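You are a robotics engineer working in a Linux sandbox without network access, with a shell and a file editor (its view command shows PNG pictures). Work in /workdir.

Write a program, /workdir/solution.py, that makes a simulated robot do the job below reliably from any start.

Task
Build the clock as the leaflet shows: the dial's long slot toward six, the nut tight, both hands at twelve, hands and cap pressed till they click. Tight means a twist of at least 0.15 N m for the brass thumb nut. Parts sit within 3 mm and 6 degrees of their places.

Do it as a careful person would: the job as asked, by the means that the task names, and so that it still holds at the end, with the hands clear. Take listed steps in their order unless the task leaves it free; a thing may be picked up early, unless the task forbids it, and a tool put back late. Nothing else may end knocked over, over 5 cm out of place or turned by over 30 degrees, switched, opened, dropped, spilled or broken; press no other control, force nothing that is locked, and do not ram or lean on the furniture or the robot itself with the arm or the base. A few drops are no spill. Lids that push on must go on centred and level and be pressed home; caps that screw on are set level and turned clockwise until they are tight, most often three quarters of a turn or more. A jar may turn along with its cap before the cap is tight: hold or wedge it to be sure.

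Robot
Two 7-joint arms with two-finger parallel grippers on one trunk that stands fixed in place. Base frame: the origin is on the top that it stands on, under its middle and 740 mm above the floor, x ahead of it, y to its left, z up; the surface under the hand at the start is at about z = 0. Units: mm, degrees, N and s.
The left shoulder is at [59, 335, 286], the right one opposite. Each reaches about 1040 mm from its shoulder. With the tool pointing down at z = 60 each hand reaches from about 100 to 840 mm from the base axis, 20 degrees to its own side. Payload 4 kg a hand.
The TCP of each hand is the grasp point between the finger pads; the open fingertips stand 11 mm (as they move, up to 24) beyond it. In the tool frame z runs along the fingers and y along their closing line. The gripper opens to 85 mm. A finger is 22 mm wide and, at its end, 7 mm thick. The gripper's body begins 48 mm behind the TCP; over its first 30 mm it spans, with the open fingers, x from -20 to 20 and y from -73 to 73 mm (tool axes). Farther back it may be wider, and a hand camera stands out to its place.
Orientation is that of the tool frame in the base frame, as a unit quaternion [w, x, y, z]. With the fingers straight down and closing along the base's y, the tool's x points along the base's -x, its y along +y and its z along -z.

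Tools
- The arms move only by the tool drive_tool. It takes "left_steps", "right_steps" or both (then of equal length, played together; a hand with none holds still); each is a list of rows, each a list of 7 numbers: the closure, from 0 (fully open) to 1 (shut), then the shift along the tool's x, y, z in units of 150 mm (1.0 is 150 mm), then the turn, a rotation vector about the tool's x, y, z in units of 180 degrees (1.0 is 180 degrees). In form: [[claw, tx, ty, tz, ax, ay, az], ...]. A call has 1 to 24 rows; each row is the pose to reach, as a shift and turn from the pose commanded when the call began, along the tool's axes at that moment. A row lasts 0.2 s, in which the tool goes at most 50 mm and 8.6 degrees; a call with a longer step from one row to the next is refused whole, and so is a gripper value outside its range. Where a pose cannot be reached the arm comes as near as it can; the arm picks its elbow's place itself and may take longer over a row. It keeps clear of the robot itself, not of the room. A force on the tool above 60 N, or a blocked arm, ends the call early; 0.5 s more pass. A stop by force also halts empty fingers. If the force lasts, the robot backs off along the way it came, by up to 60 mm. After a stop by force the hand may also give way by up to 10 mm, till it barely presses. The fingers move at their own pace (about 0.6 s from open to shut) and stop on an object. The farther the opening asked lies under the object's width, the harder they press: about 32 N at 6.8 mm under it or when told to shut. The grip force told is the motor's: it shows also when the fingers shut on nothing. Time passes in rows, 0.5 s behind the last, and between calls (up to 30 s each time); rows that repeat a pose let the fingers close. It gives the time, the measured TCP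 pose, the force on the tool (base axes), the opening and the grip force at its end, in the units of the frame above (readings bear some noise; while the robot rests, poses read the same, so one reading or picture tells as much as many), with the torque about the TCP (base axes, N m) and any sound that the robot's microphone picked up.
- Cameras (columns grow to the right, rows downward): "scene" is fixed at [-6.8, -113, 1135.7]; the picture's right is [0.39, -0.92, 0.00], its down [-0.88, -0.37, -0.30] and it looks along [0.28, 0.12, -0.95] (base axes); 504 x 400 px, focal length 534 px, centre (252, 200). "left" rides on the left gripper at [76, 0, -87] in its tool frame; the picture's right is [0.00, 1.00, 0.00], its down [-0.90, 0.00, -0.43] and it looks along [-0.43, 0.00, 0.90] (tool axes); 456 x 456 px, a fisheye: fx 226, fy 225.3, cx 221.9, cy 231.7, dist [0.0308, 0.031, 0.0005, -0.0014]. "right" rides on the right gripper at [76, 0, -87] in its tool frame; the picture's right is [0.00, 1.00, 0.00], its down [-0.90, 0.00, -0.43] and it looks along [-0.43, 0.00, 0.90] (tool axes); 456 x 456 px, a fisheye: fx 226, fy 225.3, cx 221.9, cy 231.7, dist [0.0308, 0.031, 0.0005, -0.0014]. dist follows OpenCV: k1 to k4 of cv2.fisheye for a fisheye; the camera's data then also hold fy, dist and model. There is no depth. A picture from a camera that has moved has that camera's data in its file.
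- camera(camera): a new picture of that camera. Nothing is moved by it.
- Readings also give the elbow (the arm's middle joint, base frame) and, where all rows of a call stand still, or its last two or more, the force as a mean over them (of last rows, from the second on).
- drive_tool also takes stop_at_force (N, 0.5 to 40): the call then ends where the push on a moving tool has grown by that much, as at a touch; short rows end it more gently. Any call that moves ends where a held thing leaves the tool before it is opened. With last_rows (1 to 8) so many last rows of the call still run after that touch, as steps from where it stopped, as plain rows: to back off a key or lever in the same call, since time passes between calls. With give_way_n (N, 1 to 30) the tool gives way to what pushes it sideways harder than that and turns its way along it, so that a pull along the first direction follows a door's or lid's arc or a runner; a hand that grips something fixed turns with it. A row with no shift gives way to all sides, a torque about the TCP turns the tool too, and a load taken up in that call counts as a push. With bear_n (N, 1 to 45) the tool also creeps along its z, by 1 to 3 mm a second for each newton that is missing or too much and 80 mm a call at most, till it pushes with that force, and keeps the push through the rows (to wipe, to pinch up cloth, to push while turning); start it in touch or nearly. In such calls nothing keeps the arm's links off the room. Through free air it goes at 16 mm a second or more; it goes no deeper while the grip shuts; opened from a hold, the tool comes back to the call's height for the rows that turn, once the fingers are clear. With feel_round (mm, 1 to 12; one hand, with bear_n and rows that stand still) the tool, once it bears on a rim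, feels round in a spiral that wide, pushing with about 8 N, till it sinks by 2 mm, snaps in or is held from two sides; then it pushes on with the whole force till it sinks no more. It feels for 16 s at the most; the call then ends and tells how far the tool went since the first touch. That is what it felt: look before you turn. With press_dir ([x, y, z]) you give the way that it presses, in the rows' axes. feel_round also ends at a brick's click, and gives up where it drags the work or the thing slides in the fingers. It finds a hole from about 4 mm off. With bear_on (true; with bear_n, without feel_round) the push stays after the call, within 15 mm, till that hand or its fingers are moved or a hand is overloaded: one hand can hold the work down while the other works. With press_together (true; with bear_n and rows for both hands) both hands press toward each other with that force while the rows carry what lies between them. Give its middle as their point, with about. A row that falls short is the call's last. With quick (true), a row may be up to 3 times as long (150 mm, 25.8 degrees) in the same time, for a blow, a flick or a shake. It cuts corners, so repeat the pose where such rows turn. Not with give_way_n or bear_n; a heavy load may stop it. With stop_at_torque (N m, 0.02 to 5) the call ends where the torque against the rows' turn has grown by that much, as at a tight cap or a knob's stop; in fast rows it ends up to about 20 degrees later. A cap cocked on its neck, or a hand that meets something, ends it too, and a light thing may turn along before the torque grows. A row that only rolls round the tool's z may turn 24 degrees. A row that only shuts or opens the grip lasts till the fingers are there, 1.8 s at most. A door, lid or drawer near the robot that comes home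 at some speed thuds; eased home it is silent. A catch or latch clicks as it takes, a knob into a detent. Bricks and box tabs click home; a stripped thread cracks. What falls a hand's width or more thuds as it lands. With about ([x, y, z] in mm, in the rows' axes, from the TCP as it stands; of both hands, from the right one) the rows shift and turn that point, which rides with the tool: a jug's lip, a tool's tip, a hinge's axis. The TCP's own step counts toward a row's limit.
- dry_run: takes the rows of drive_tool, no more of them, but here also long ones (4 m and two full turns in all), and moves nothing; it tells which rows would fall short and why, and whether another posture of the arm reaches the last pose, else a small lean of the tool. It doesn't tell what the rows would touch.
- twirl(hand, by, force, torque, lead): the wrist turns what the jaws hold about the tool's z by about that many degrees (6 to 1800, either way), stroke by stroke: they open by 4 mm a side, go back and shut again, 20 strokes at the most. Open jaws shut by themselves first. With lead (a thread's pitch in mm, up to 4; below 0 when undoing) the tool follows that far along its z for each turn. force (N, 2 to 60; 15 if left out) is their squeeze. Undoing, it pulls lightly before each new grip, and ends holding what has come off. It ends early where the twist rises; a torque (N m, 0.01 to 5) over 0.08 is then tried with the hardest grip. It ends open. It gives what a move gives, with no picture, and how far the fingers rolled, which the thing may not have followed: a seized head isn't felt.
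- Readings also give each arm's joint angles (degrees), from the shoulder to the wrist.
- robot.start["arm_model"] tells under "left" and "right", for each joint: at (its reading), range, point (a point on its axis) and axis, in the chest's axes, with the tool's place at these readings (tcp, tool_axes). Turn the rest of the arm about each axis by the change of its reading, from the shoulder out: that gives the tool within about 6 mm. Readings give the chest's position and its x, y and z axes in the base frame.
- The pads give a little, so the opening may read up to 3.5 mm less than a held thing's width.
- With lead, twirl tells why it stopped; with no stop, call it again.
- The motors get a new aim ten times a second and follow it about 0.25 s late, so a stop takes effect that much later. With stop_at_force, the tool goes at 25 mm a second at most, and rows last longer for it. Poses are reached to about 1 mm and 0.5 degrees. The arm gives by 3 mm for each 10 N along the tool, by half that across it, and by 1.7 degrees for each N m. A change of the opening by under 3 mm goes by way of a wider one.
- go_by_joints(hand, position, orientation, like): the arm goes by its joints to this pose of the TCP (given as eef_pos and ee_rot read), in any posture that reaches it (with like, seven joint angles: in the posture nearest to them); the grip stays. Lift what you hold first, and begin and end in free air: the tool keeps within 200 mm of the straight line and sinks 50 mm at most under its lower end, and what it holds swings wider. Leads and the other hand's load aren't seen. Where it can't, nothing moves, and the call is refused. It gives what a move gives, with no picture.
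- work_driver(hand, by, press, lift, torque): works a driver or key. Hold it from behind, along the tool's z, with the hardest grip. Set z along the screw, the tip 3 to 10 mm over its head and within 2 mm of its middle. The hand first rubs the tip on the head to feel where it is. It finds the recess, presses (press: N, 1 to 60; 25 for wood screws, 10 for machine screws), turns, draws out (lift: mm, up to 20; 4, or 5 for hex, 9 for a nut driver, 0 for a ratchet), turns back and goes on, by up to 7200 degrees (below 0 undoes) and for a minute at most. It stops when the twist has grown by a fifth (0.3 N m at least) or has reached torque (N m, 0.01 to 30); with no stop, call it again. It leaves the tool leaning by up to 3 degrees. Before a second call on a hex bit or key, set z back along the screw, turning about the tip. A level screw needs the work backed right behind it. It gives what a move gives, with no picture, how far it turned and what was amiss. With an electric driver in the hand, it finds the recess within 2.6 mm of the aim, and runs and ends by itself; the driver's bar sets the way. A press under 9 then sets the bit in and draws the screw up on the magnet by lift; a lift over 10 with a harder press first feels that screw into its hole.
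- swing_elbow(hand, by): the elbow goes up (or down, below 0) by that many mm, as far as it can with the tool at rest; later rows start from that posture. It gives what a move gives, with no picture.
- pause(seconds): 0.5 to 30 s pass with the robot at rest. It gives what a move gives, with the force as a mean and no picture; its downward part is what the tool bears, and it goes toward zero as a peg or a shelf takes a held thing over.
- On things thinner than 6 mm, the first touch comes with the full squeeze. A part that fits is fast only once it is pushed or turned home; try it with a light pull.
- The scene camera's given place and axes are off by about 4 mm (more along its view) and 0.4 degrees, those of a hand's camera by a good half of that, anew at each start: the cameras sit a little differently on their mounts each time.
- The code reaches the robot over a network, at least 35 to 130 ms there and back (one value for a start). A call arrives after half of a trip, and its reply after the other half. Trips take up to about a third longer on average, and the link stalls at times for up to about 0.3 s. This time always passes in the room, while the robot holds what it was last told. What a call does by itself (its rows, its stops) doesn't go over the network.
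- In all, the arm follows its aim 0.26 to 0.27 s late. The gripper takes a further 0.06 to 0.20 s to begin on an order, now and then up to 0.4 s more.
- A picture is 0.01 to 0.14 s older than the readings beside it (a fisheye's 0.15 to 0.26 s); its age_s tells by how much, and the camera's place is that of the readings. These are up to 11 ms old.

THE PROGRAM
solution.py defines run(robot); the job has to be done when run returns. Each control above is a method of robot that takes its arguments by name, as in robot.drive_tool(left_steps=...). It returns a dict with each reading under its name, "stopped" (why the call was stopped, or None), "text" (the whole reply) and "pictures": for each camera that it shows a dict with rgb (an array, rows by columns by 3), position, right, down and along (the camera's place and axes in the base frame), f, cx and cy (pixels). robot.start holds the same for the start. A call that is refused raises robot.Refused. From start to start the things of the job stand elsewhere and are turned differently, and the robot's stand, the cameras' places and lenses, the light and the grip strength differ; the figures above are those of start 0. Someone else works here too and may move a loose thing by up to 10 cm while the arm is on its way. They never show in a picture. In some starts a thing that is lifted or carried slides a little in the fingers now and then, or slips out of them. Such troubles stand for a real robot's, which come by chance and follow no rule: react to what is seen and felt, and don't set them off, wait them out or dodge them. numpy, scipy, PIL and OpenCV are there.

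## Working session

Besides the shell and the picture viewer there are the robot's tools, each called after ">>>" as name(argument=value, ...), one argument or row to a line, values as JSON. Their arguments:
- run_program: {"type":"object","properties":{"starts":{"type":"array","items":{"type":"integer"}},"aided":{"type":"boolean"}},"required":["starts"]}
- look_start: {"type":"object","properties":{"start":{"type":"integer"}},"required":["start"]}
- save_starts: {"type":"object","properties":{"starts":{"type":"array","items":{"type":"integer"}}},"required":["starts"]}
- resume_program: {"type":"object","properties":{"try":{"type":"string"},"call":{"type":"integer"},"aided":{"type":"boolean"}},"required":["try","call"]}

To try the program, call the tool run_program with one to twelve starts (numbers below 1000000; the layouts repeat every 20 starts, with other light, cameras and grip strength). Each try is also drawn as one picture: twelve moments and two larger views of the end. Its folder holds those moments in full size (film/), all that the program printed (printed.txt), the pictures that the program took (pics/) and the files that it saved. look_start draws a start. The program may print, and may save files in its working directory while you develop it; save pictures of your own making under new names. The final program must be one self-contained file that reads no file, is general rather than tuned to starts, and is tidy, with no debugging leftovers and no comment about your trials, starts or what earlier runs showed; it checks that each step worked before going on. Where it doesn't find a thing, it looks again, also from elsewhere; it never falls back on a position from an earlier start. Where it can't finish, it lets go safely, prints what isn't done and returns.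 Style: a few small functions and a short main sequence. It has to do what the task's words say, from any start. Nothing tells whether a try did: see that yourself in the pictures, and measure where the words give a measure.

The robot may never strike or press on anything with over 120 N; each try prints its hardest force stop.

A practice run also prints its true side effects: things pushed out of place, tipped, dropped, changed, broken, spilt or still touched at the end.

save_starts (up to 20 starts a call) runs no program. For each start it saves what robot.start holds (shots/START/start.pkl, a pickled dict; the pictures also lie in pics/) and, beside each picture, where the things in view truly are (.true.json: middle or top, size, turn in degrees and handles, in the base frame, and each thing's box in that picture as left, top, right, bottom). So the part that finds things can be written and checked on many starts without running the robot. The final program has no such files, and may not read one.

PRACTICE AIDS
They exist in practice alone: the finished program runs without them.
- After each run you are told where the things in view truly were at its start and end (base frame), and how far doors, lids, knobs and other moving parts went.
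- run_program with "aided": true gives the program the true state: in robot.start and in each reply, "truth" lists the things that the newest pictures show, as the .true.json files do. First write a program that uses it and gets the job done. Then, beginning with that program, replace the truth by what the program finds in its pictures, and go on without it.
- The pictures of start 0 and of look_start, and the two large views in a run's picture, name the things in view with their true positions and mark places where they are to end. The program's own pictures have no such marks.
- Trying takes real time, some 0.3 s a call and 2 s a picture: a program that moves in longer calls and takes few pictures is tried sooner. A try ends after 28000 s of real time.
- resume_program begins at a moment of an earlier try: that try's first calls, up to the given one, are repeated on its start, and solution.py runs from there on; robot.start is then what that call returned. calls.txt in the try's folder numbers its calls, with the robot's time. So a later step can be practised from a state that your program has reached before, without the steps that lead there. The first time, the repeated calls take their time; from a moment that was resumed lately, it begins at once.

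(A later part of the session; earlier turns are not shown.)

```bash
cd /workdir && cat src/h_handle.py
```

```text
# ---------------------------------------------------------------- picking and setting down

SLACK = 11
AROUND = np.vstack([np.zeros(3), circle(1, 0, 6), circle(2, 0, 12), np.zeros(3), circle(1.4, 0, 7), circle(3, 0, 16)])


@dataclass
class Part:
    """A loose part as measured, the height of what it rests on, and the solids about it."""
    kind: Kind
    pose: np.ndarray
    floor: float
    solids: list


@dataclass
class Held:
    """A part in the fingers, its pose in the tool frame, and their opening when they took it."""
    kind: Kind
    grip: np.ndarray
    width: float


def settled(bench, kind, views, at):
    """A measured pose made to agree with what the part rests on, and that thing's height."""
    lowest = apply(at, kind.points)[:, 2].min()
    floor = bench.floor(at[:3, 3]) or BOARD_TOP * (lowest > 5.5)
    foot = DIMPLE_FLOOR if kind in NUMERALS and floor == BOARD_TOP else floor
    if kind in NUMERALS and norm((apply(bench.back, SOCKETS) - at[:3, 3])[:, :2]).min() < 3:
        foot = SOCKET_FLOOR
    if tilt_of(at) < 1 and abs(lowest - foot) < 6:
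        return refine(kind, views, shifted(at, (foot - at[2, 3]) * Z), rise=0.01)[0], floor
    if tilt_of(at) > 1 and not kind.has_blade:
        at = aimed(turned([bearing(at[:3, 2])], [tilt_of(at)], [0])[0], apply(at, kind.middle), kind.middle)
    return shifted(at, np.clip(floor - lowest, -2, 3) * Z), floor


def has_glint(views, at):
    """Whether a standing bead's upper end gleams, as its dome does and its flat foot doesn't."""
    disc = grid(*[np.arange(-6, 6.1, 0.5)] * 2, [18])
    points = apply(at, disc[norm(disc[:, :2]) < 5.6])
    whites = [sample(view.rgb, view.project(points)).min(-1) for view in views]
    return any(white.max() > min(np.median(white) + 15, 240) for white in whites)


def which_way_round(bench, arm, kind, at, views):
    """A bead's pose with its dome at the right end."""
    middle, flipped = apply(at, kind.middle), at @ pose(kind.height * Z, 180 * X)
    if 30 < tilt_of(at) < 150:
        views = two_looks(bench, arm, middle, across=at[:3, 2])
        fits = [refine(kind, views, guess, tipping=10) for guess in (at, flipped)]
        print('   ends', [round(float(f[1]), 2) for f in fits], [abs(90 - angle_between(v.origin - middle, at[:3, 2])).round() for v in views])  # DEBUG
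        return max(fits, key=lambda fit: fit[1])[0]
    up, down = sorted((at, flipped), key=tilt_of)
    return up if has_glint(views, up) or has_glint(two_looks(bench, arm, middle, others=views), up) else down


def inspect(bench, kind, point):
    """Measures the part of this kind that lies about here; None if there is none."""
    arm = bench.take(nearest_arm(bench, point))
    if abs(arm.width - LOOKING_WIDTH) > 8:
        arm.open(LOOKING_WIDTH)
    views = two_looks(bench, arm, point)
    at = measure(kind, views, point)
    print('   saw', kind.name, arm.name, point.round(), None if at is None else (at[:3, 3].round(1), tilt_of(at).round()), [tuple(map(float, d)) for d in DEBUG[-4:] if len(d) == 3 and np.isscalar(d[0])]); DEBUG.clear()  # DEBUG
    bench.notice(views, point, 140)
    if at is None:
        bench.sightings = [s for s in bench.sightings if s.kind is not kind or norm(s.point - point) > 12]
        return None
    if kind in NUMERALS:
        at = which_way_round(bench, arm, kind, at, views)
    at, floor = settled(bench, kind, views, at)
    middle = apply(at, kind.middle)
    bench.forget(middle)
    wood = [cell for cell in boards(views, middle, 48, 4) if norm(cell[:2] - middle[:2]) > kind.radius + 2]
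    return Part(kind, at, floor, bench.solids(middle) + wood)


def strays(bench, kind):
    """The places on the dial that look most like this part."""
    arm, centre = bench.take(clock_arm(bench)), bench.back[:3, 3] + DIAL_TOP * Z + kind.middle
    views = two_looks(bench, arm, centre, 45)
    poses, scores = match(kind, views, centre, upright_attitudes(kind)[::2], 60, 0)
    return [Sighting(kind, apply(poses[scores.argmax()], kind.centre), views)]


def find_part(bench, kind):
    """Looks closely at the likeliest places of a part, and over the whole table again if it is at none."""
    def promise(sighting):
        on_clock = sighting.likeness > 0.5 and bench.floor(sighting.point) > 0
        return sighting.likeness + 0.3 * on_clock + 0.06 * bench.setbacks * CHANCE.random()

    for _ in range(3):
        for _ in range(5):
            best = max((s for s in bench.sightings if s.kind is kind and s.likeness > 0.38), key=promise, default=None)
            if best is None:
                break
            bench.sightings.remove(best)
            part = inspect(bench, kind, best.point)
            if part:
                return part
        survey(bench)
        bench.notice(bench.overviews)
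        bench.sightings += strays(bench, kind)
    raise Trouble(f'no {kind.name} is to be found')


def grasp(spin, lean, height, slide, width):
    """A tool pose in a part's frame: the edge of the fingertips crosses the part's axis at this height."""
    return aimed(pointing(spin, lean, spin), height * Z, (-slide, 0, tip_reach(width)))


def working_grasps(kind):
    """Grasps with which a part can be fitted: tool poses in its frame, their widths and their costs."""
    for spin, lean in itertools.product(range(0, 360, 15), [0] if kind is NUT else [0, 12, -12, 24, -24]):
        over_blade = kind.has_blade and abs(wrap(spin, 180)) > 20
        height = kind.tips + 1.3 * over_blade + 5 * np.sin(np.radians(abs(lean)))
        cost = abs(lean) / 4 + 3 * over_blade + kind.has_blade * abs(spin - 180) / 45
        yield grasp(spin, lean, height, 6 * np.sign(lean), 2 * kind.radius), 2 * kind.radius, cost


def righting_grasps(kind):
    """Grasps that serve to stand a part up."""
    for spin, lean, share, slide in itertools.product(range(0, 360, 15), (0, 15, -15, 25, -25, 35, -35, 45, -45, 55, -55),
                                                      (0.2, 0.35, 0.5), (-6, -3, 0, 3, 6)):
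        if not kind.has_blade or abs(wrap(spin, 180)) < 20:
            yield grasp(spin, lean, share * kind.height, slide, 2 * kind.radius), 2 * kind.radius, 6 * share + abs(slide) / 4
    if kind.has_blade:
        yield from side_grasps(kind)


def side_grasps(kind):
    """Grasps of a part that lies on its side: by its two faces, and across its axis."""
    for spin, slide in itertools.product(range(0, 360, 15), (-6, 0, 6)):
        options = [(pose(turn=spin * Z) @ pose(turn=side * X), kind.height) for side in (90, -90)]
        options += [(pointing(spin, lean, spin), 2 * kind.radius) for lean in (70, -70, 90, -90, 110, -110)] * (not kind.has_blade)
        for attitude, width in options:
            yield aimed(attitude, kind.middle, (slide, 0, tip_reach(width) - 3.5)), width, abs(slide) / 4


def choose_grasps(bench, arm, part, grasps, seats, seat_costs):
    """For one arm, the cost of each grasp with which to bring a part to one of the seats."""
    grasps, widths, costs = grasps
    tools, totals = part.pose @ grasps, np.full(len(costs), np.inf)
    usable = np.flatnonzero(np.isfinite(costs) & (arm.side * tools[:, 1, 3] > -360))
    if len(usable):
        reach = costs[usable] + effort(arm, from_above(tools[usable]))
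        for i in usable[np.argsort(reach)][:min(np.isfinite(reach).sum(), 120)]:
            drops, seat = seats @ grasps[i], seats[0, :3, 3]
            drop_costs = seat_costs + crowding(drops, widths[i] + SLACK, bench.solids(seat), bench.floor(seat) - 1)
            best = np.argsort(drop_costs)[:48]
            totals[i] = costs[i] + (drop_costs[best] + effort(arm, from_above(drops[best]))).min()
    return totals


def pick(bench, part, grasps, seats, seat_costs):
    """Picks a part up so that it can be brought to one of the seats.

    Returns the arm that holds it, or None where no grasp serves.
    """
    grasps, widths, costs = map(np.array, zip(*grasps))
    tools = part.pose @ grasps
    costs = costs + lean_of(tools) / 15 + 10 * np.abs(tools[:, 2, 1]) + CHANCE.random(len(costs)) * 2 * bench.setbacks
    for width in set(widths):
        costs[widths == width] += crowding(tools[widths == width], width + SLACK, part.solids, part.floor)
    totals = {arm: choose_grasps(bench, arm, part, (grasps, widths, costs), seats, seat_costs) for arm in bench.arms}
    least = {arm: (totals[arm] + effort(arm, from_above(tools))).min() + arm.is_parked + 2 * bench.setbacks * CHANCE.random()
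             for arm in totals}
    arm = min(least, key=least.get)
    if not np.isfinite(least[arm]):
        return None
    i = go(bench.take(arm), from_above(tools), totals[arm], part.solids)
    print('   pick', arm.name, 'lean', lean_of(tools[i]).round(), 'yaw', bearing(-tools[i, :3, 0]).round(), 'cost', totals[arm][i].round(1))  # DEBUG
    take_hold(arm, part, tools[i], widths[i])
    arm.line(shifted(arm.aim, max(seats[0, 2, 3] + 32 - part.floor, 45) * Z), 10)
    check_hold(arm)
    return arm


def take_hold(arm, part, tool, width):
    """Comes straight down to a pose and shuts the fingers on a part that is this wide."""
    arm.open(width + SLACK)
    arm.line(shifted(tool, 22 * Z), 15, stop_at_force=5)
    if arm.line(tool, 2, stop_at_force=4) and arm.miss(tool) > 3:
        print('   miss', (arm.tool - tool)[:3, 3], arm.read('contact_force'))  # DEBUG
        raise Trouble(f'the fingers met something beside the {part.kind.name}')
    arm.open(0)
    print('   width', arm.width, width)  # DEBUG
    if abs(arm.width - width) > 3.5:
        raise Trouble(f'the {part.kind.name} is not in the fingers')
    grip = inverse(arm.tool) @ part.pose
    grip[1, 3] -= apply(grip, part.kind.middle)[1]
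    arm.held = Held(part.kind, grip, arm.width)


def check_hold(arm):
    if abs(arm.width - arm.held.width) > 2:
        raise Trouble(f'the {arm.held.kind.name} slipped in the fingers')


def let_go(arm, rise=45):
    arm.held = None
    arm.open(arm.width + 9)
    arm.line(shifted(arm.aim, rise * Z), 10)


def free_spots(bench, kind, point):
    """The two best places on the bare table, in both arms' reach, for a part from here; and the solids about."""
    spots = grid(np.arange(130, 480, 20), np.arange(-260, 261, 20), [0])
    spots = spots[np.all([np.abs(norm((spots - arm.shoulder)[:, :2]) - 490) < 200 for arm in bench.arms], 0)]
    solids = bench.solids() + boards(bench.overviews, np.array([300, 0, 0]), 340, 12)
    room = np.minimum(distance_to(solids, spots), distance_to(ROBOT_SOLIDS, spots + 100 * Z) - 70)
    way = norm(spots - point)
    luck = 8 * bench.setbacks * CHANCE.random(len(spots))
    return spots[np.argsort(way / 20 + 15 * (way < 40) + luck - np.minimum(room, 45 + kind.span))[:2]], solids


def resting_places(bench, kind, at):
    """Poses at which to let go of a part so that it falls upright or at least gets nearer to that; and their costs."""
    axis, tilt = unit(np.cross(at[:3, 2] + 1e-3 * X, Z)), tilt_of(at)
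    topples = np.degrees(np.arctan(2 * kind.radius / kind.height))
    tilts = {share * (topples - 12): 12 * share for share in (0, 0.4, 0.8) if share * topples <= tilt}
    tilts |= {90: 20} if tilt > 120 else {tilt: 30} if tilt > 20 else {}
    spots, solids = free_spots(bench, kind, at[:3, 3])
    seats, costs = [], []
    for left, drop, spot in itertools.product(tilts, (1.5, 4, 7), spots):
        poses = aimed(SPINS @ pose(turn=(tilt - left) * axis) @ aimed(at, np.zeros(3)), spot, kind.middle)
        seats.append(shifted(poses, (drop - apply(poses[0], kind.points)[:, 2].min()) * Z))
        costs.append(tilts[left] + drop + np.maximum(20 - distance_to(solids, apply(seats[-1], kind.points)).min(1), 0))
    return np.concatenate(seats), np.concatenate(costs)


def set_down(bench, arm, seats, costs):
    """Puts the held part down at one of these poses, and notes it there."""
    kind, tools = arm.held.kind, seats @ inverse(arm.held.grip)
    costs = costs + lean_of(tools) / 15 + crowding(tools, arm.width + 9, bench.solids(), -0.7)
    i = go(arm, from_above(tools), costs, bench.solids())
    print('   down', arm.name, seats[i, :3, 3], 'tilt', tilt_of(seats[i]).round(), 'lean', lean_of(tools[i]).round())  # DEBUG
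    arm.line(shifted(tools[i], 10 * Z), 15, stop_at_force=5)
    arm.line(tools[i], 1, stop_at_force=3)
    arm.held = None
    arm.open(arm.width + 14)
    arm.line(shifted(arm.aim @ pose(-20 * Z), 35 * Z), 8)
    bench.sightings.append(Sighting(kind, apply(seats[i], kind.centre), [], 2))
    bench.sightings[-1].likeness = 1


def fetch(bench, kind, seats):
    """Gets a part into a hand that can bring it to one of these poses on the back; returns that arm.

    A part that lies badly is first stood up on the bare table.
    """
    for _ in range(5):
        part = find_part(bench, kind)
        arm = tilt_of(part.pose) < 20 and pick(bench, part, working_grasps(kind), bench.back @ seats, 0)
        if arm:
            return arm
        places = resting_places(bench, kind, part.pose)
        arm = pick(bench, part, righting_grasps(kind), *places) or pick(bench, part, side_grasps(kind), *places)
        if not arm:
            raise Trouble(f'the {kind.name} cannot be grasped where it lies')
        set_down(bench, arm, *places)
    raise Trouble(f'the {kind.name} will not stand')


def line_up(bench, arm, seats, hover):
    """Holds a part over its seat and measures both in one picture; returns the tool pose that seats it."""
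    held = arm.held
    for _ in range(3):
        tools, seat = bench.back @ seats @ inverse(held.grip), apply(bench.back, seats[0, :3, 3])
        off_centre = norm((apply(tools, CAMERA[None])[:, 0] - bench.back[:3, 3])[:, :2])
        costs = off_centre / 40 + crowding(shifted(tools, 4 * Z), arm.width + 9, bench.solids(seat), bench.floor(seat))
        i = go(arm, from_above(tools, hover), costs, bench.solids())
        check_hold(arm)
        view = arm.look()
        if see_back(bench, [view]):
            seen, share = measure_held(held.kind, view, held.grip)
            print('   held', held.kind.name, seen[:3, 3] - held.grip[:3, 3], turn_of(seen @ inverse(held.grip)), round(share, 2))  # DEBUG
            if share > 0.48 and abs(apply(seen, held.kind.middle)[1]) < 2.3:
                held.grip = seen
            return bench.back @ seats[i] @ inverse(held.grip)
        find_back(bench, arm)
    raise Trouble('the back is not to be seen')


def lower(goals, step, force, slack):
    """Lowers a held part to these poses of the hands, and tries a little to each side where it is stopped.

    Returns the offset with which it came within `slack` of the goal, or None.
    """
    def short():
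        return np.mean([arm.tool[2, 3] - goal[2, 3] for arm, goal in goals.items()])

    height = short()
    for offset in AROUND * step:
        move({arm: shifted(goal, offset + height * Z) for arm, goal in goals.items()}, 4)
        move({arm: shifted(goal, offset) for arm, goal in goals.items()}, force / 6, stop_at_force=force)
        print('   lower', offset[:2], round(short(), 1), *[(a.tool[:2, 3] - goals[a][:2, 3], a.read('contact_force')) for a in goals])  # DEBUG
        if short() < slack:
            return offset
        height = short() + 2
        move({arm: shifted(goal, offset + height * Z) for arm, goal in goals.items()}, 3)
    return None
```

```bash
cd /workdir && cat src/i_steps.py
```

```text
# ---------------------------------------------------------------- the dial

CRADLE_WIDTH = 66
STAND_TOP, THREAD_TOP = 36.0, 47.0


def cradle(side, lean, gap=0.0):
    """The pose, from the dial's foot, of an open hand that takes its rim from one side.

    Fingers that lean a little reach under the dial and bear it on their edges.  Along steeper ones it would
    ride up, so these press their corners on its rim.  Upright ones pinch a dial that lies flat.
    """
    touch, tip = heading(side) * (np.sqrt(DIAL_RADIUS ** 2 - CRADLE_WIDTH ** 2 / 4) + gap), tip_reach(CRADLE_WIDTH)
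    if lean > 25:
        return aimed(pointing(side, lean, side), touch + 1.5 * Z, (11, 0, tip))
    if lean > 0:
        return aimed(pointing(side, lean, side), touch, (11, 0, tip - 7))
    return aimed(pointing(side + 180), touch, (-11, 0, tip + 0.8))


@dataclass
class Cradle:
    """Both hands about the dial: each one's side and lean, and how far they stand off its rim."""
    hands: dict
    gap: float = 0.0

    def poses(self, at, more=0.0):
        return {arm: at @ cradle(side, lean, self.gap + more) for arm, (side, lean) in self.hands.items()}

    @property
    def squeeze(self):
        left, right = self.hands
        return (left.read('contact_force') - right.read('contact_force')) @ unit(left.tool[:3, 3] - right.tool[:3, 3])

    @property
    def hang(self):
        """How far the fingers reach under the dial."""
        tips = hand_spheres(CRADLE_WIDTH)[:, :3]
        return -min(apply(tool, tips)[:, 2].min() for tool in self.poses(np.eye(4)).values())


def dial_stops(bench, start, turn):
    """The poses through which the cradle goes, from above the dial's stand down to the back."""
    end = level(*bench.back[:2, 3], turn)
    return np.array([shifted(start, 60 * Z), start, shifted(end, 90 * Z), shifted(end, 40 * Z)])


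def choose_cradle(bench, start, wanted, views):
    """The best way to hold the dial, and by how much to turn it on the way."""
    options = grid(range(0, 205, 5), (0, 15, 22, 30, 37))
    skew = np.abs(options[:, None, 0] - options[:, 0])
    solids = [s for s in bench.solids() if s[4] != DIAL_RADIUS + 2] + boards(views, start[:3, 3], 112, 8)
    sides = [options, options + (180, 0)]
    poses = [np.array([cradle(*option, 5) for option in side]) for side in sides]
    costs = np.where(options[:, 1], options[:, 1] / 5, 12) + np.abs(options[:, 0] - 105) / 30
    costs = [costs + crowding(start @ hand, CRADLE_WIDTH, solids, 0) + CHANCE.random(len(options)) * bench.setbacks
             for hand in poses]
    turns = np.array([np.clip(wanted, -30, 30), 0, -20, 20, -40, 40, -60, 60, -80, 80])
    totals = []
    for turn in turns:
        left, right = (effort(arm, dial_stops(bench, start, turn) @ hand[:, None]) + cost
                       for arm, hand, cost in zip(bench.arms, poses, costs))
        totals.append(left[:, None] + right + np.where(skew <= 20, skew / 3, np.inf) + abs(turn) / 8 + 3 * (turn != wanted))
    if not np.isfinite(np.min(totals)):
        raise Trouble('the hands have no room beside the dial')
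    k, *picks = np.unravel_index(np.argmin(totals), np.shape(totals))
    return Cradle({arm: side[i] for arm, side, i in zip(bench.arms, sides, picks)}), turns[k]


def see_dial(bench, arm, near):
    """The pose of the dial that lies about here, or None; and the two pictures taken of it."""
    views = two_looks(bench, arm, near, 45)
    return measure_dial(views, near), views


def is_on_shaft(bench, dial):
    return dial is not None and norm(dial[:3, 3] - bench.back[:3, 3] - HUB_TOP * Z) < 4


def resting_pose(bench, dial):
    """The dial's pose without its turn about its axis, and at the height of what it lies flat on."""
    at = pose(dial[:3, 3], unit(np.cross(Z, dial[:3, 2])) * tilt_of(dial))
    floors = np.array([0, BOARD_TOP, BACK_TOP, STAND_TOP]) - at[2, 3]
    return shifted(at, min(floors, key=abs) * Z * (tilt_of(at) < 1 and np.abs(floors).min() < 3))


def close_cradle(bench, hands, start, turn):
    """Brings both hands down beside the dial and together till they bear on its rim."""
    for arm in bench.arms[::-1]:
        arm.open(CRADLE_WIDTH)
        route = [hands.poses(stop, 35 * (k == 0))[arm] for k, stop in enumerate(dial_stops(bench, start, turn))]
        go(arm, [route], 0, bench.solids())
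    move(hands.poses(start @ pose(20 * Z), 8), 15, stop_at_force=6)
    move(hands.poses(start, 8), 2, stop_at_force=4)
    if any(arm.miss(goal) > 3 for arm, goal in hands.poses(start, 8).items()):
        raise Trouble('the fingers met something beside the dial')
    for hands.gap in np.arange(1.5, -8, -0.7):
        move(hands.poses(start), 4)
        print('   closing', round(hands.gap, 1), round(hands.squeeze, 1), *[a.read('contact_force') for a in hands.hands])  # DEBUG
        if hands.squeeze > 11:
            return
    move(hands.poses(start, 22), 1)
    raise Trouble('the dial is not between the hands')


def carry_dial(hands, start, end):
    """Takes the cradle slowly to another pose, in short stages after each of which its squeeze is corrected."""
    change = inverse(start) @ end
    shift, turn = change[:3, 3], turn_of(change)
    for share in np.linspace(0, 1, 2 + int(max(norm(turn) / 6, norm(shift) / 60)))[1:]:
        move(hands.poses(start @ pose(shift * share, turn * share)), 4)
        print('   squeeze', round(hands.squeeze, 1))  # DEBUG
        if hands.squeeze < 3:
            raise Trouble('the dial slipped from the hands')
        hands.gap += np.clip((hands.squeeze - 12) / 8, -0.5, 0.5)


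def line_up_dial(bench, hands, at, grip):
    """Holds the dial over the shaft and measures both; returns the cradle's pose that centres it."""
    for _ in range(4):
        above = level(*bench.back[:2, 3], bearing(at[:3, 0]), SHAFT_TOP + 10)
        carry_dial(hands, at, shifted(above, 10 * Z))
        carry_dial(hands, above, above)
        views = [arm.look() for arm in bench.arms]
        held, share = fit_pose(views, dial_outline, above @ grip, (5, 5, 1, 1, 1, 5), reaches=(6, 4, 2, 1.5))
        print('   held dial', held[:3, 3] - above[:3, 3], turn_of(held), round(share, 2))  # DEBUG
        for view in views:
            view.blank(view.free, apply(held, DISC * 1.02))
        if see_back(bench, views):
            error = wrap(bearing(bench.back[:3, 0]) - bearing(held[:3, 0]))
            centre = bench.back[:3, 3] + above[:3, 3] - held[:3, 3]
            return level(*centre[:2], bearing(above[:3, 0]) + error * (abs(error) < 8))
        at = shifted(above, 50 * Z)
        carry_dial(hands, above, at)
        found = sight_back([arm.look() for arm in bench.arms], [])
        if found is not None:
            bench.back = found @ level(0, 0, 30 * np.round(bearing((inverse(found) @ bench.back)[:3, 0]) / 30))
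    raise Trouble('the back is not to be seen under the dial')


def fit_dial(bench):
    """Lifts the dial from its stand with both hands and lets it down over the shaft."""
    if bench.setbacks:
        find_dial(bench)
    dial, views = see_dial(bench, bench.take(nearest_arm(bench, bench.dial[:3, 3])), bench.dial[:3, 3])
    if dial is None:
        raise Trouble('the dial is not where it was')
    bench.dial, bench.dial_is_on = dial, is_on_shaft(bench, dial)
    if bench.dial_is_on:
        return
    start = resting_pose(bench, dial)
    bench.notice(views, start[:3, 3], 160)
    hands, turn = choose_cradle(bench, start, wrap(bearing(bench.back[:3, 0]) - bearing(dial[:3, 0])), views)
    print('   cradle', list(hands.hands.values()), turn)  # DEBUG
    close_cradle(bench, hands, start, turn)
    way = [start, shifted(start, 45 * Z), level(*start[:2, 3], 0, 90), level(*bench.back[:2, 3], turn, 90)]
    for here, there in itertools.pairwise(way):
        carry_dial(hands, here, there)
    seat = line_up_dial(bench, hands, way[-1], aimed(inverse(start) @ dial, np.zeros(3)))
    move(hands.poses(shifted(seat, (SHAFT_TOP + 4) * Z)), 4)
    offset = lower(hands.poses(shifted(seat, (THREAD_TOP - 3) * Z)), 1.2, 4, 1)
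    if offset is not None:
        seat = shifted(seat, offset + max(HUB_TOP, BACK_TOP + hands.hang + 1) * Z)
        move(hands.poses(seat), 1, stop_at_force=4)
    seat = bench.arms[0].aim @ inverse(hands.poses(np.eye(4))[bench.arms[0]])
    move(hands.poses(seat, 2.5), 1)
    open_both(bench)
    move(hands.poses(shifted(seat, 3 * Z), 12), 3)
    move(hands.poses(shifted(seat, 80 * Z), 35), 20)
    arm = bench.take(clock_arm(bench))
    find_back(bench, arm)
    dial_error(bench, arm)
    bench.dial_is_on = True


def open_both(bench):
    for arm in bench.arms:
        arm.claw = 0.0
    drive({arm: [[0] * 7] for arm in bench.arms})


def dial_error(bench, arm):
    """By how much the dial on the shaft has to turn to have its long slot toward six."""
    dial, views = see_dial(bench, arm, bench.back[:3, 3] + HUB_TOP * Z)
    if not see_back(bench, views):
        find_back(bench, arm)
        dial, views = see_dial(bench, arm, bench.back[:3, 3] + HUB_TOP * Z)
        see_back(bench, views)
    if not is_on_shaft(bench, dial):
        raise Trouble('the dial is not on the shaft')
    return wrap(bearing(bench.back[:3, 0]) - bearing(dial[:3, 0]))


def spin_dial(bench, arm, by):
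    """Turns the dial on the shaft with two fingertips."""
    arm.open(CRADLE_WIDTH)
    face = bench.back[:3, 3] + DIAL_TOP * Z
    tools = aimed(SPINS @ pointing(0), face, (0, 0, tip_reach(CRADLE_WIDTH)))
    routes = np.stack([shifted(tools, 40 * Z), tools @ pose(turn=-by / 2 * Z), tools @ pose(turn=-by * Z)], 1)
    tool = tools[go(arm, routes, 0, bench.solids())]
    arm.line(shifted(tool, 4 * Z), 10, stop_at_force=5)
    arm.line(shifted(tool, -4 * Z), 0.5, stop_at_force=3)
    arm.line(shifted(arm.aim, -1.7 * Z))
    print('   spin', round(by, 1), arm.tool[2, 3] - tool[2, 3], arm.read('contact_force'))  # DEBUG
    arm.line(arm.aim @ pose(turn=-by * Z))
    print('   spun', arm.read('contact_force'), arm.read('ft_torque'))  # DEBUG
    arm.line(shifted(arm.aim, 40 * Z), 10)


def set_dial(bench):
    """Turns the dial till its long slot points to six."""
    arm = bench.take(clock_arm(bench))
    for _ in range(8):
        error = dial_error(bench, arm)
        if abs(error) < 2:
            return
        spin_dial(bench, arm, np.clip(error + np.sign(error), -80, 80))
    raise Trouble('the dial does not turn to its place')
```

```bash
cd /workdir && cat src/j_main.py
```

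```text
# ---------------------------------------------------------------- nut, beads, hands and cap

NUT_START, PITCH, TIGHT = 45.5, 1.25, 0.17
MEETS = {HOUR: 54.5, MINUTE: 66.3, CAP: 66.3}
HOME = {NUT: DIAL_TOP, HOUR: 47.9, MINUTE: 54.3, CAP: 61.0}


def see_on_shaft(bench, arm, kind):
    """The pose, in the back's frame, of this part on the shaft; None if it isn't there."""
    foot = (HOME[kind] + 3) * Z
    for _ in range(3):
        views = two_looks(bench, arm, bench.back[:3, 3] + foot + kind.middle, 10)
        if see_back(bench, views):
            attitudes = bench.back @ upright_attitudes(kind)
            poses, scores = match(kind, views, apply(bench.back, foot + kind.centre), attitudes, 14 if kind.has_blade else 3)
            at, share = refine(kind, views, poses[scores.argmax()])
            at = inverse(bench.back) @ at
            print('   on shaft', kind.name, at[:3, 3], bearing(at[:3, 0]).round(1), round(share, 2), round(float(scores.max()), 2))  # DEBUG
            return at if share > 0.4 and scores.max() > 0.4 and norm(at[:2, 3]) < 3 and at[2, 3] > HOME[kind] - 5 else None
        find_back(bench, arm)
    raise Trouble('the back is not to be seen')


def reach_on_shaft(bench, arm, kind, at, spins):
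    """Brings the open fingers down about a part on the shaft."""
    arm.open(2 * kind.radius + SLACK)
    tools = bench.back @ pose(at[2, 3] * Z) @ spins @ grasp(bearing(at[:3, 0]), 0, kind.tips + 1, 0, 2 * kind.radius)
    arm.line(tools[go(arm, from_above(tools), 0, bench.solids())], 2, stop_at_force=4)


@contextmanager
def back_held(bench, arm):
    """Keeps the back from turning, with the edge of a shut hand's fingertips wedged into an empty socket."""
    centre, sockets = bench.back[:3, 3], apply(bench.back, SOCKETS + SOCKET_FLOOR * Z)
    tools = np.array([aimed(pointing(side + 90 + 90 * way, lean, side), socket, (11 * way, 0, tip_reach(0)))
                      for socket in sockets for side in bearing(socket - centre) + np.arange(-30, 31, 15)
                      for way in (1, -1) for lean in (35, 42, 50)])
    other_hand = [solid(centre, 200, radius=118, bottom=125), solid(centre, 420, radius=90, bottom=90)]
    costs = lean_of(tools) / 10 + crowding(shifted(tools, 8 * Z), 0, bench.solids() + other_hand, BACK_TOP)
    costs += CHANCE.random(len(tools)) * 2 * bench.setbacks - arm.side * (tools[:, 1, 3] - centre[1]) / 15
    bench.take(arm).open(0)
    tool = tools[go(arm, from_above(tools), costs, bench.solids())]
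    try:
        arm.line(shifted(tool, 10 * Z), 8, stop_at_force=4)
        arm.line(shifted(tool, -4 * Z), 1, stop_at_force=4)
        print('   hold', arm.name, (tool[:3, 3] - centre), lean_of(tool).round(), (arm.tool - tool)[:3, 3], arm.read('contact_force'))  # DEBUG
        if abs(arm.tool[2, 3] - tool[2, 3]) > 3:
            raise Trouble('the fingertips are not in a socket')
        press(bench, arm, tool[2, 3] - 12, 15)
        yield
    finally:
        arm.line(shifted(arm.aim, 60 * Z), 8)


def stroke(arm, way):
    """One hard stroke on the nut, clockwise or back; returns the twist with which it resisted."""
    start, twists = arm.aim, []
    arm.open(0)
    while len(twists) < 8 and max(twists, default=0) < 3 * TIGHT:
        arm.roll(6 * way)
        twists.append(way * arm.read('ft_torque')[2])
    print('   stroke', ' '.join(f'{t:.2f}' for t in twists), round(arm.width, 1), arm.other.read('contact_force'))  # DEBUG
    if arm.width < 2 * NUT.radius - 4:
        raise Trouble('the nut is not in the fingers')
    arm.open(2 * NUT.radius + 8)
    arm.line(start)
    return np.mean(sorted(twists)[-2:])


def wring(bench, arm, way):
    """Turns the seated nut hard while the other hand holds the back; tells whether it resisted as a tight one does."""
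    with back_held(bench, arm.other):
        reach_on_shaft(bench, arm, NUT, pose((DIAL_TOP - 0.5) * Z), SPINS)
        arm.roll(-24 * way)
        twists = [stroke(arm, way) for _ in range(4)]
        let_go(arm, 60)
    bench.take(arm)
    return max(twists[1:]) > TIGHT


def screw(arm, turns):
    """Runs the nut down by whole turns; tells whether it came to its seat."""
    for _ in range(turns):
        reply = arm.call('twirl', hand=arm.name, by=360, force=15, torque=0.2, lead=PITCH)
        arm.aim, arm.claw = arm.tool, 1 - arm.width / 85
        print('   twirl', arm.tool[:3, 3], arm.read('ft_torque'), reply['stopped'])  # DEBUG
        if reply['stopped']:
            break
    let_go(arm)
    return 'torque' in str(reply['stopped'])


def start_nut(bench):
    """Sets the nut on the thread and gives it a first turn."""
    if not (bench.setbacks and see_on_shaft(bench, bench.take(clock_arm(bench)), NUT) is not None):
        seats = shifted(SPINS, NUT_START * Z)
        arm = fetch(bench, NUT, seats)
        tool = line_up(bench, arm, seats, 32)
        arm.line(shifted(tool, 24 * Z), 5)
        if lower({arm: shifted(tool, -0.5 * Z)}, 1, 4, 2) is None:
            raise Trouble('the nut does not go over the shaft')
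        arm.held = None
        arm.open(arm.width + 7)
        arm.line(aimed(pointing(bearing(-tool[:3, 0])), bench.back[:3, 3] + arm.aim[2, 3] * Z))
        screw(arm, 1)
        if see_on_shaft(bench, arm, NUT) is None:
            raise Trouble('the nut is not on the shaft')
    bench.mounted.append(NUT)


def tighten_nut(bench):
    """Screws the nut down and tightens it; where the dial has turned with it, loosens it and begins again."""
    arm = bench.take(clock_arm(bench))
    seated = tight = False
    for _ in range(10):
        nut = see_on_shaft(bench, arm, NUT)
        if nut is None:
            raise Trouble('the nut is not on the shaft')
        if not seated or nut[2, 3] > DIAL_TOP + 2:
            reach_on_shaft(bench, arm, NUT, nut, SPINS)
            seated = screw(arm, int(max(nut[2, 3] - DIAL_TOP, 0) / PITCH) + 2)
        elif abs(dial_error(bench, arm)) > 4:
            wring(bench, arm, -1)
            set_dial(bench)
            seated = tight = False
        elif tight:
            return
        else:
            tight = wring(bench, arm, 1)
    raise Trouble('the nut does not come tight')


def is_in_socket(bench, arm, hour, *views):
    """Whether this hour's bead stands in its socket: seen in a given picture, or else from other sides."""
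    kind, views = NUMERALS[hour], list(views)
    for k in range(3):
        if len(views) == k:
            views.append(look_at(arm, apply(bench.back, SOCKETS[hour] + BACK_TOP * Z), bench.solids(), others=views))
        if not see_back(bench, views[-1:]):
            find_back(bench, arm)
            continue
        seat = bench.back @ pose(SOCKETS[hour] + SOCKET_FLOOR * Z)
        poses, scores = match(kind, views[-1:], apply(seat, kind.centre), seat[None], 8, 0)
        print('   socket', hour, (poses[0] - seat)[:2, 3], round(float(scores[0]), 2))  # DEBUG
        if scores[0] > 0.55 and norm((poses[0] - seat)[:2, 3]) < 2.5:
            return True
    return False


def fit_bead(bench, hour):
    kind = NUMERALS[hour]
    if bench.setbacks and is_in_socket(bench, bench.take(clock_arm(bench)), hour):
        return bench.filled.append(hour)
    seats = shifted(SPINS, SOCKETS[hour] + SOCKET_FLOOR * Z)
    arm = fetch(bench, kind, seats)
    tool = line_up(bench, arm, seats, 30)
    arm.line(shifted(tool, 10 * Z), 4, stop_at_force=6)
    if lower({arm: tool}, 1.2, 8, 3) is None:
        raise Trouble(f'the {kind.name} does not go into its socket')
    let_go(arm, 40)
    if not is_in_socket(bench, arm, hour, arm.look()):
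        raise Trouble(f'the {kind.name} is not in its socket')
    bench.filled.append(hour)


def press(bench, arm, lowest, hardest):
    """Pushes down in small steps till a part clicks, the tool is this low or the push this hard."""
    while not bench.clicked and arm.aim[2, 3] > lowest and arm.read('contact_force')[2] < hardest:
        if arm.line(shifted(arm.aim, -0.7 * Z)):
            break
        print('    press', round(arm.tool[2, 3] - lowest, 1), arm.read('contact_force'))  # DEBUG


def thread_on(bench, kind):
    """Puts a hand or the cap over the end of its shaft and pushes it down."""
    seats = shifted(SPINS[:1 if kind.has_blade else None], HOME[kind] * Z)
    arm = fetch(bench, kind, seats)
    tool = line_up(bench, arm, seats, 78 - HOME[kind])
    arm.line(shifted(tool, (SHAFT_TOP + 3 - HOME[kind]) * Z), 5)
    depth = min(MEETS[kind] - HOME[kind] - 2.3, 4)
    if lower({arm: shifted(tool, (MEETS[kind] - HOME[kind] - depth) * Z)}, 0.8, 2.5, depth - 1.8) is None:
        raise Trouble(f'the {kind.name} does not go over its shaft')
    press(bench, arm, tool[2, 3] - 6, 14)
    let_go(arm)


def press_home(bench, arm, kind, at):
    """Presses a part on the shaft down with the fingertips, one on each side of the pin; tells whether it is home."""
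    arm.open(7)
    top = bench.back[:3, 3] + (HOME[kind] + kind.height) * Z
    tools = aimed(SPINS @ pointing(0), top, (0, 0, tip_reach(7)))
    tool = tools[go(arm, from_above(tools), 0, bench.solids())]
    arm.line(shifted(tool, (max(at[2, 3] - HOME[kind], 0) + 4) * Z), 3, stop_at_force=4)
    bench.shared['sounds'] = ''
    press(bench, arm, tool[2, 3] - 10, 16)
    home = bench.clicked or (arm.read('contact_force')[2] > 14 and arm.tool[2, 3] < tool[2, 3] + 1)
    arm.line(shifted(arm.aim, 45 * Z), 10)
    return home


def turn_hand(bench, arm, kind, at):
    """Turns a clock hand on its shaft to twelve."""
    reach_on_shaft(bench, arm, kind, at, turned([-15, 0, 15, 165, 180, 195], [0], [0]))
    arm.open(0)
    arm.line(arm.aim @ pose(turn=bearing(at[:3, 0]) * Z))
    let_go(arm)


def fit_on_shaft(bench, kind):
    """Fits a clock hand or the cap, and mends its angle and its seat till both are right."""
    if not bench.setbacks:
        bench.shared['sounds'] = ''
    if not bench.setbacks or see_on_shaft(bench, bench.take(clock_arm(bench)), kind) is None:
        thread_on(bench, kind)
    arm, home = bench.take(clock_arm(bench)), False
    for _ in range(6):
        at = see_on_shaft(bench, arm, kind)
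        if at is None:
            raise Trouble(f'the {kind.name} is not on the shaft')
        if abs(bearing(at[:3, 0])) > 3:
            turn_hand(bench, arm, kind, at)
            home = False
        elif home or (bench.clicked and at[2, 3] < HOME[kind] + 3.5):
            return bench.mounted.append(kind)
        else:
            home = press_home(bench, arm, kind, at)
    raise Trouble(f'the {kind.name} does not click home at twelve')


# ---------------------------------------------------------------- the whole job

def free_hands(bench):
    """Lifts the hands off the work and puts down what they still hold."""
    for arm in bench.arms:
        if arm.held is None or arm.width < 2:
            arm.held = None
            arm.open(max(arm.width + 6, 20))
    move({arm: shifted(arm.aim, np.clip(130 - arm.aim[2, 3], 0, 70) * Z) for arm in bench.arms}, 8)
    for arm in bench.arms:
        if arm.held:
            set_down(bench, bench.take(arm), *resting_places(bench, arm.held.kind, arm.tool @ arm.held.grip))


def persist(bench, step, *arguments):
    """Does a step; after trouble, frees the hands, looks over the table and begins it anew."""
    for bench.setbacks in range(7):
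        try:
            if bench.setbacks:
                free_hands(bench)
            if bench.setbacks and bench.sightings:
                survey(bench)
                bench.notice(bench.overviews)
            step(bench, *arguments)
            return True
        except (Trouble, bench.arms[0].robot.Refused, ValueError, cv2.error) as trouble:
            print(f'Trouble: {trouble}.')
    return False


def stand_clear(bench):
    free_hands(bench)
    for arm in bench.arms:
        park(arm, bench.solids())


STEPS = [('finding the parts', get_bearings),
         ('the dial on the shaft', fit_dial),
         ('the long slot toward six', set_dial),
         ('the nut on the thread', start_nut),
         ('the nut tight', tighten_nut),
         *[(f'the {NUMERALS[hour].name} at {hour or 12}', fit_bead, hour) for hour in (0, 3, 6, 9, 1, 2, 4, 5, 7, 8, 10, 11)],
         *[(f'the {kind.name}', fit_on_shaft, kind) for kind in (HOUR, MINUTE, CAP)]]


def run(robot):
    bench = Bench(robot)
    left = list(STEPS)
    while left and persist(bench, *left[0][1:]):
        print('== done', left[0][0], bench.shared['reply']['time'])  # DEBUG
        left.pop(0)
    persist(bench, stand_clear)
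    print('Not done: ' + ', '.join(step[0] for step in left) + '.' if left else 'The clock is built.')
```

```bash
cd /workdir && cp -r src src_old_2300 && cat t/e46.py t/rs.py t/h.py t/c1.py t/b1.py; ls runs | tail -30
```

```text
def run(robot):
    B=resumed(robot,'045_start95',(351,-230.7,-0.1),(413,-545)); a=B.arms[0]
    global carry_dial
    c0=carry_dial
    def T():
        r=robot.camera(camera='right'); return [(t['centre'],t['tilt']) for t in r['truth'] if 'dial' in t['name']]
    def carry_dial(*x):
        print(T()); c0(*x)
    fit_dial(B); print(T())
import re
def resumed(robot, rundir, back=None, stand=None, widths=None):
    pics=robot.start.setdefault('pictures',{})
    for n in ('left','right'):
        if n not in pics: pics[n]=robot.camera(camera=n)['pictures'][n]
    B=Bench(robot)
    log=open(f'/workdir/runs/{rundir}/log.txt').read()
    for a in B.arms:
        a.mount[:]=eval(re.findall(r'cal '+a.name+r' (\[[^\]]*\])',log)[-1]); a.claw=1-a.width/85 if a.read('finger_force')<5 else 1.0
    if back: B.back=level(*back)
    if stand: B.stand=np.array([*stand,36.]); B.dial=pose(B.stand)
    return B
import builtins, time
np.set_printoptions(precision=1,suppress=True,linewidth=160)
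_log=open('log.txt','a')
def print(*a):
    builtins.print(*a,file=_log,flush=True)
    if str(a[0]).startswith(('Trouble','Not done','The clock')): builtins.print(*a, f'[cpu {time.process_time():.0f}]')
def tr(a,key): print([(t['name'],t['centre'],t['yaw'],t['tilt']) for t in a.shared['reply'].get('truth',[]) if key in t['name']])
import sys; sys.path.insert(0,'.')
from dd import *
import time
def setup(n):
    F=Fake(n); B=Bench(F); T=truth(n)
    c,yaw=backof(T); d=tfind(T,'dial')
    B.back=level(*c[:2],yaw); B.dial=level(*d['centre'][:2],d['yaw']+90,36); B.stand=B.dial[:3,3].copy()
    return B,yaw,d
for n in range(20):
    try: B,yaw,d=setup(n)
    except Exception as e: print(n,'no truth',e); continue
    if n==0: B.sightings=[Sighting(CAP,np.array([342,-319,10.]),[],2)]
    import lib
    lib.boards=lambda *a:[]
    t=time.time(); h,turn=choose_cradle(B,resting_pose(B,B.dial),wrap(yaw-d['yaw']-90),[])
    print(n,B.back[:2,3].round(),round(yaw),B.stand[:2].round(),round(wrap(yaw-d['yaw']-90)),list(h.hands.values()),turn,round(time.time()-t,1))
B,yaw,d=setup(0)
for tilt in (22,):
  for b in range(0,360,45):
    c=B.back[:3,3]+45*heading(b)+50*Z
    B.dial=pose(c,tilt*heading(b+90))
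    try:
        h,turn=choose_cradle(B,resting_pose(B,B.dial),10,[]); print(b,list(h.hands.values()),turn)
    except Trouble as e: print(b,e)
import sys; sys.path.insert(0,'.')
from dd import *
import lib; lib.print=lambda *a:None
V=views_of('data/048_start82',27); back=level(294,-95,-175)
calls={int(l.split()[0]):float(l.split()[1]) for l in open('data/048_start82/calls.txt') if l[0].isdigit()}
order=(0,3,6,9,1,2,4,5,7,8,10,11)
done=[float(l.split()[-1]) for l in open('data/048_start82/log.txt') if l.startswith('== done') and 'bead' in l]
for v in V:
    t=calls.get(v.n,0); filled=[h for h,d in zip(order,done) if d<=t+0.3]
    if not filled or norm((v.origin-back[:3,3])[:2])>200: continue
    b,sh=fit_pose([v],lambda *a:back_outline(*a,filled),back,FLAT,reaches=(6,4,2,1.5))
    if sh<0.5: continue
    out=[]
    for h in filled[:4]:
        k=NUMERALS[h]; seat=b@pose(SOCKETS[h]+SOCKET_FLOOR*Z); c=apply(seat,k.centre)
        if norm(c-v.origin)>200 or not v.shows(v.project(c+circle(14,0,8))).all(): continue
        p,s=match(k,[v],c,seat[None],8,0)
        above=np.maximum(BEAD[0],(-99,-99,BACK_TOP-SOCKET_FLOOR))
        at,share=fit_pose([v],lambda view,at:silhouette([above],view,at,k.mix),seat,(3,3,.01,.01,.01,.01),reaches=(3,2,1.5,1.5))
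        out.append(f'{h}: ang{angle_between(v.origin-c,Z):.0f} m{norm((p[0]-seat)[:2,3]):.1f}/{s[0]:.2f} f{norm((at-seat)[:2,3]):.1f}/{share:.2f}')
    if out: print(v.n,' | '.join(out))
036_start75
037_start75
038_start75
039_start65
040_start65
041_start65
042_start65
043_start65
044_start65
045_start80
045_start81
045_start83
045_start84
045_start87
045_start89
045_start91
045_start92
045_start95
046_start95
047_start65
048_start115
048_start82
048_start86
048_start88
048_start93
048_start96
048_start97
048_start98
048_start99
049_start115
```

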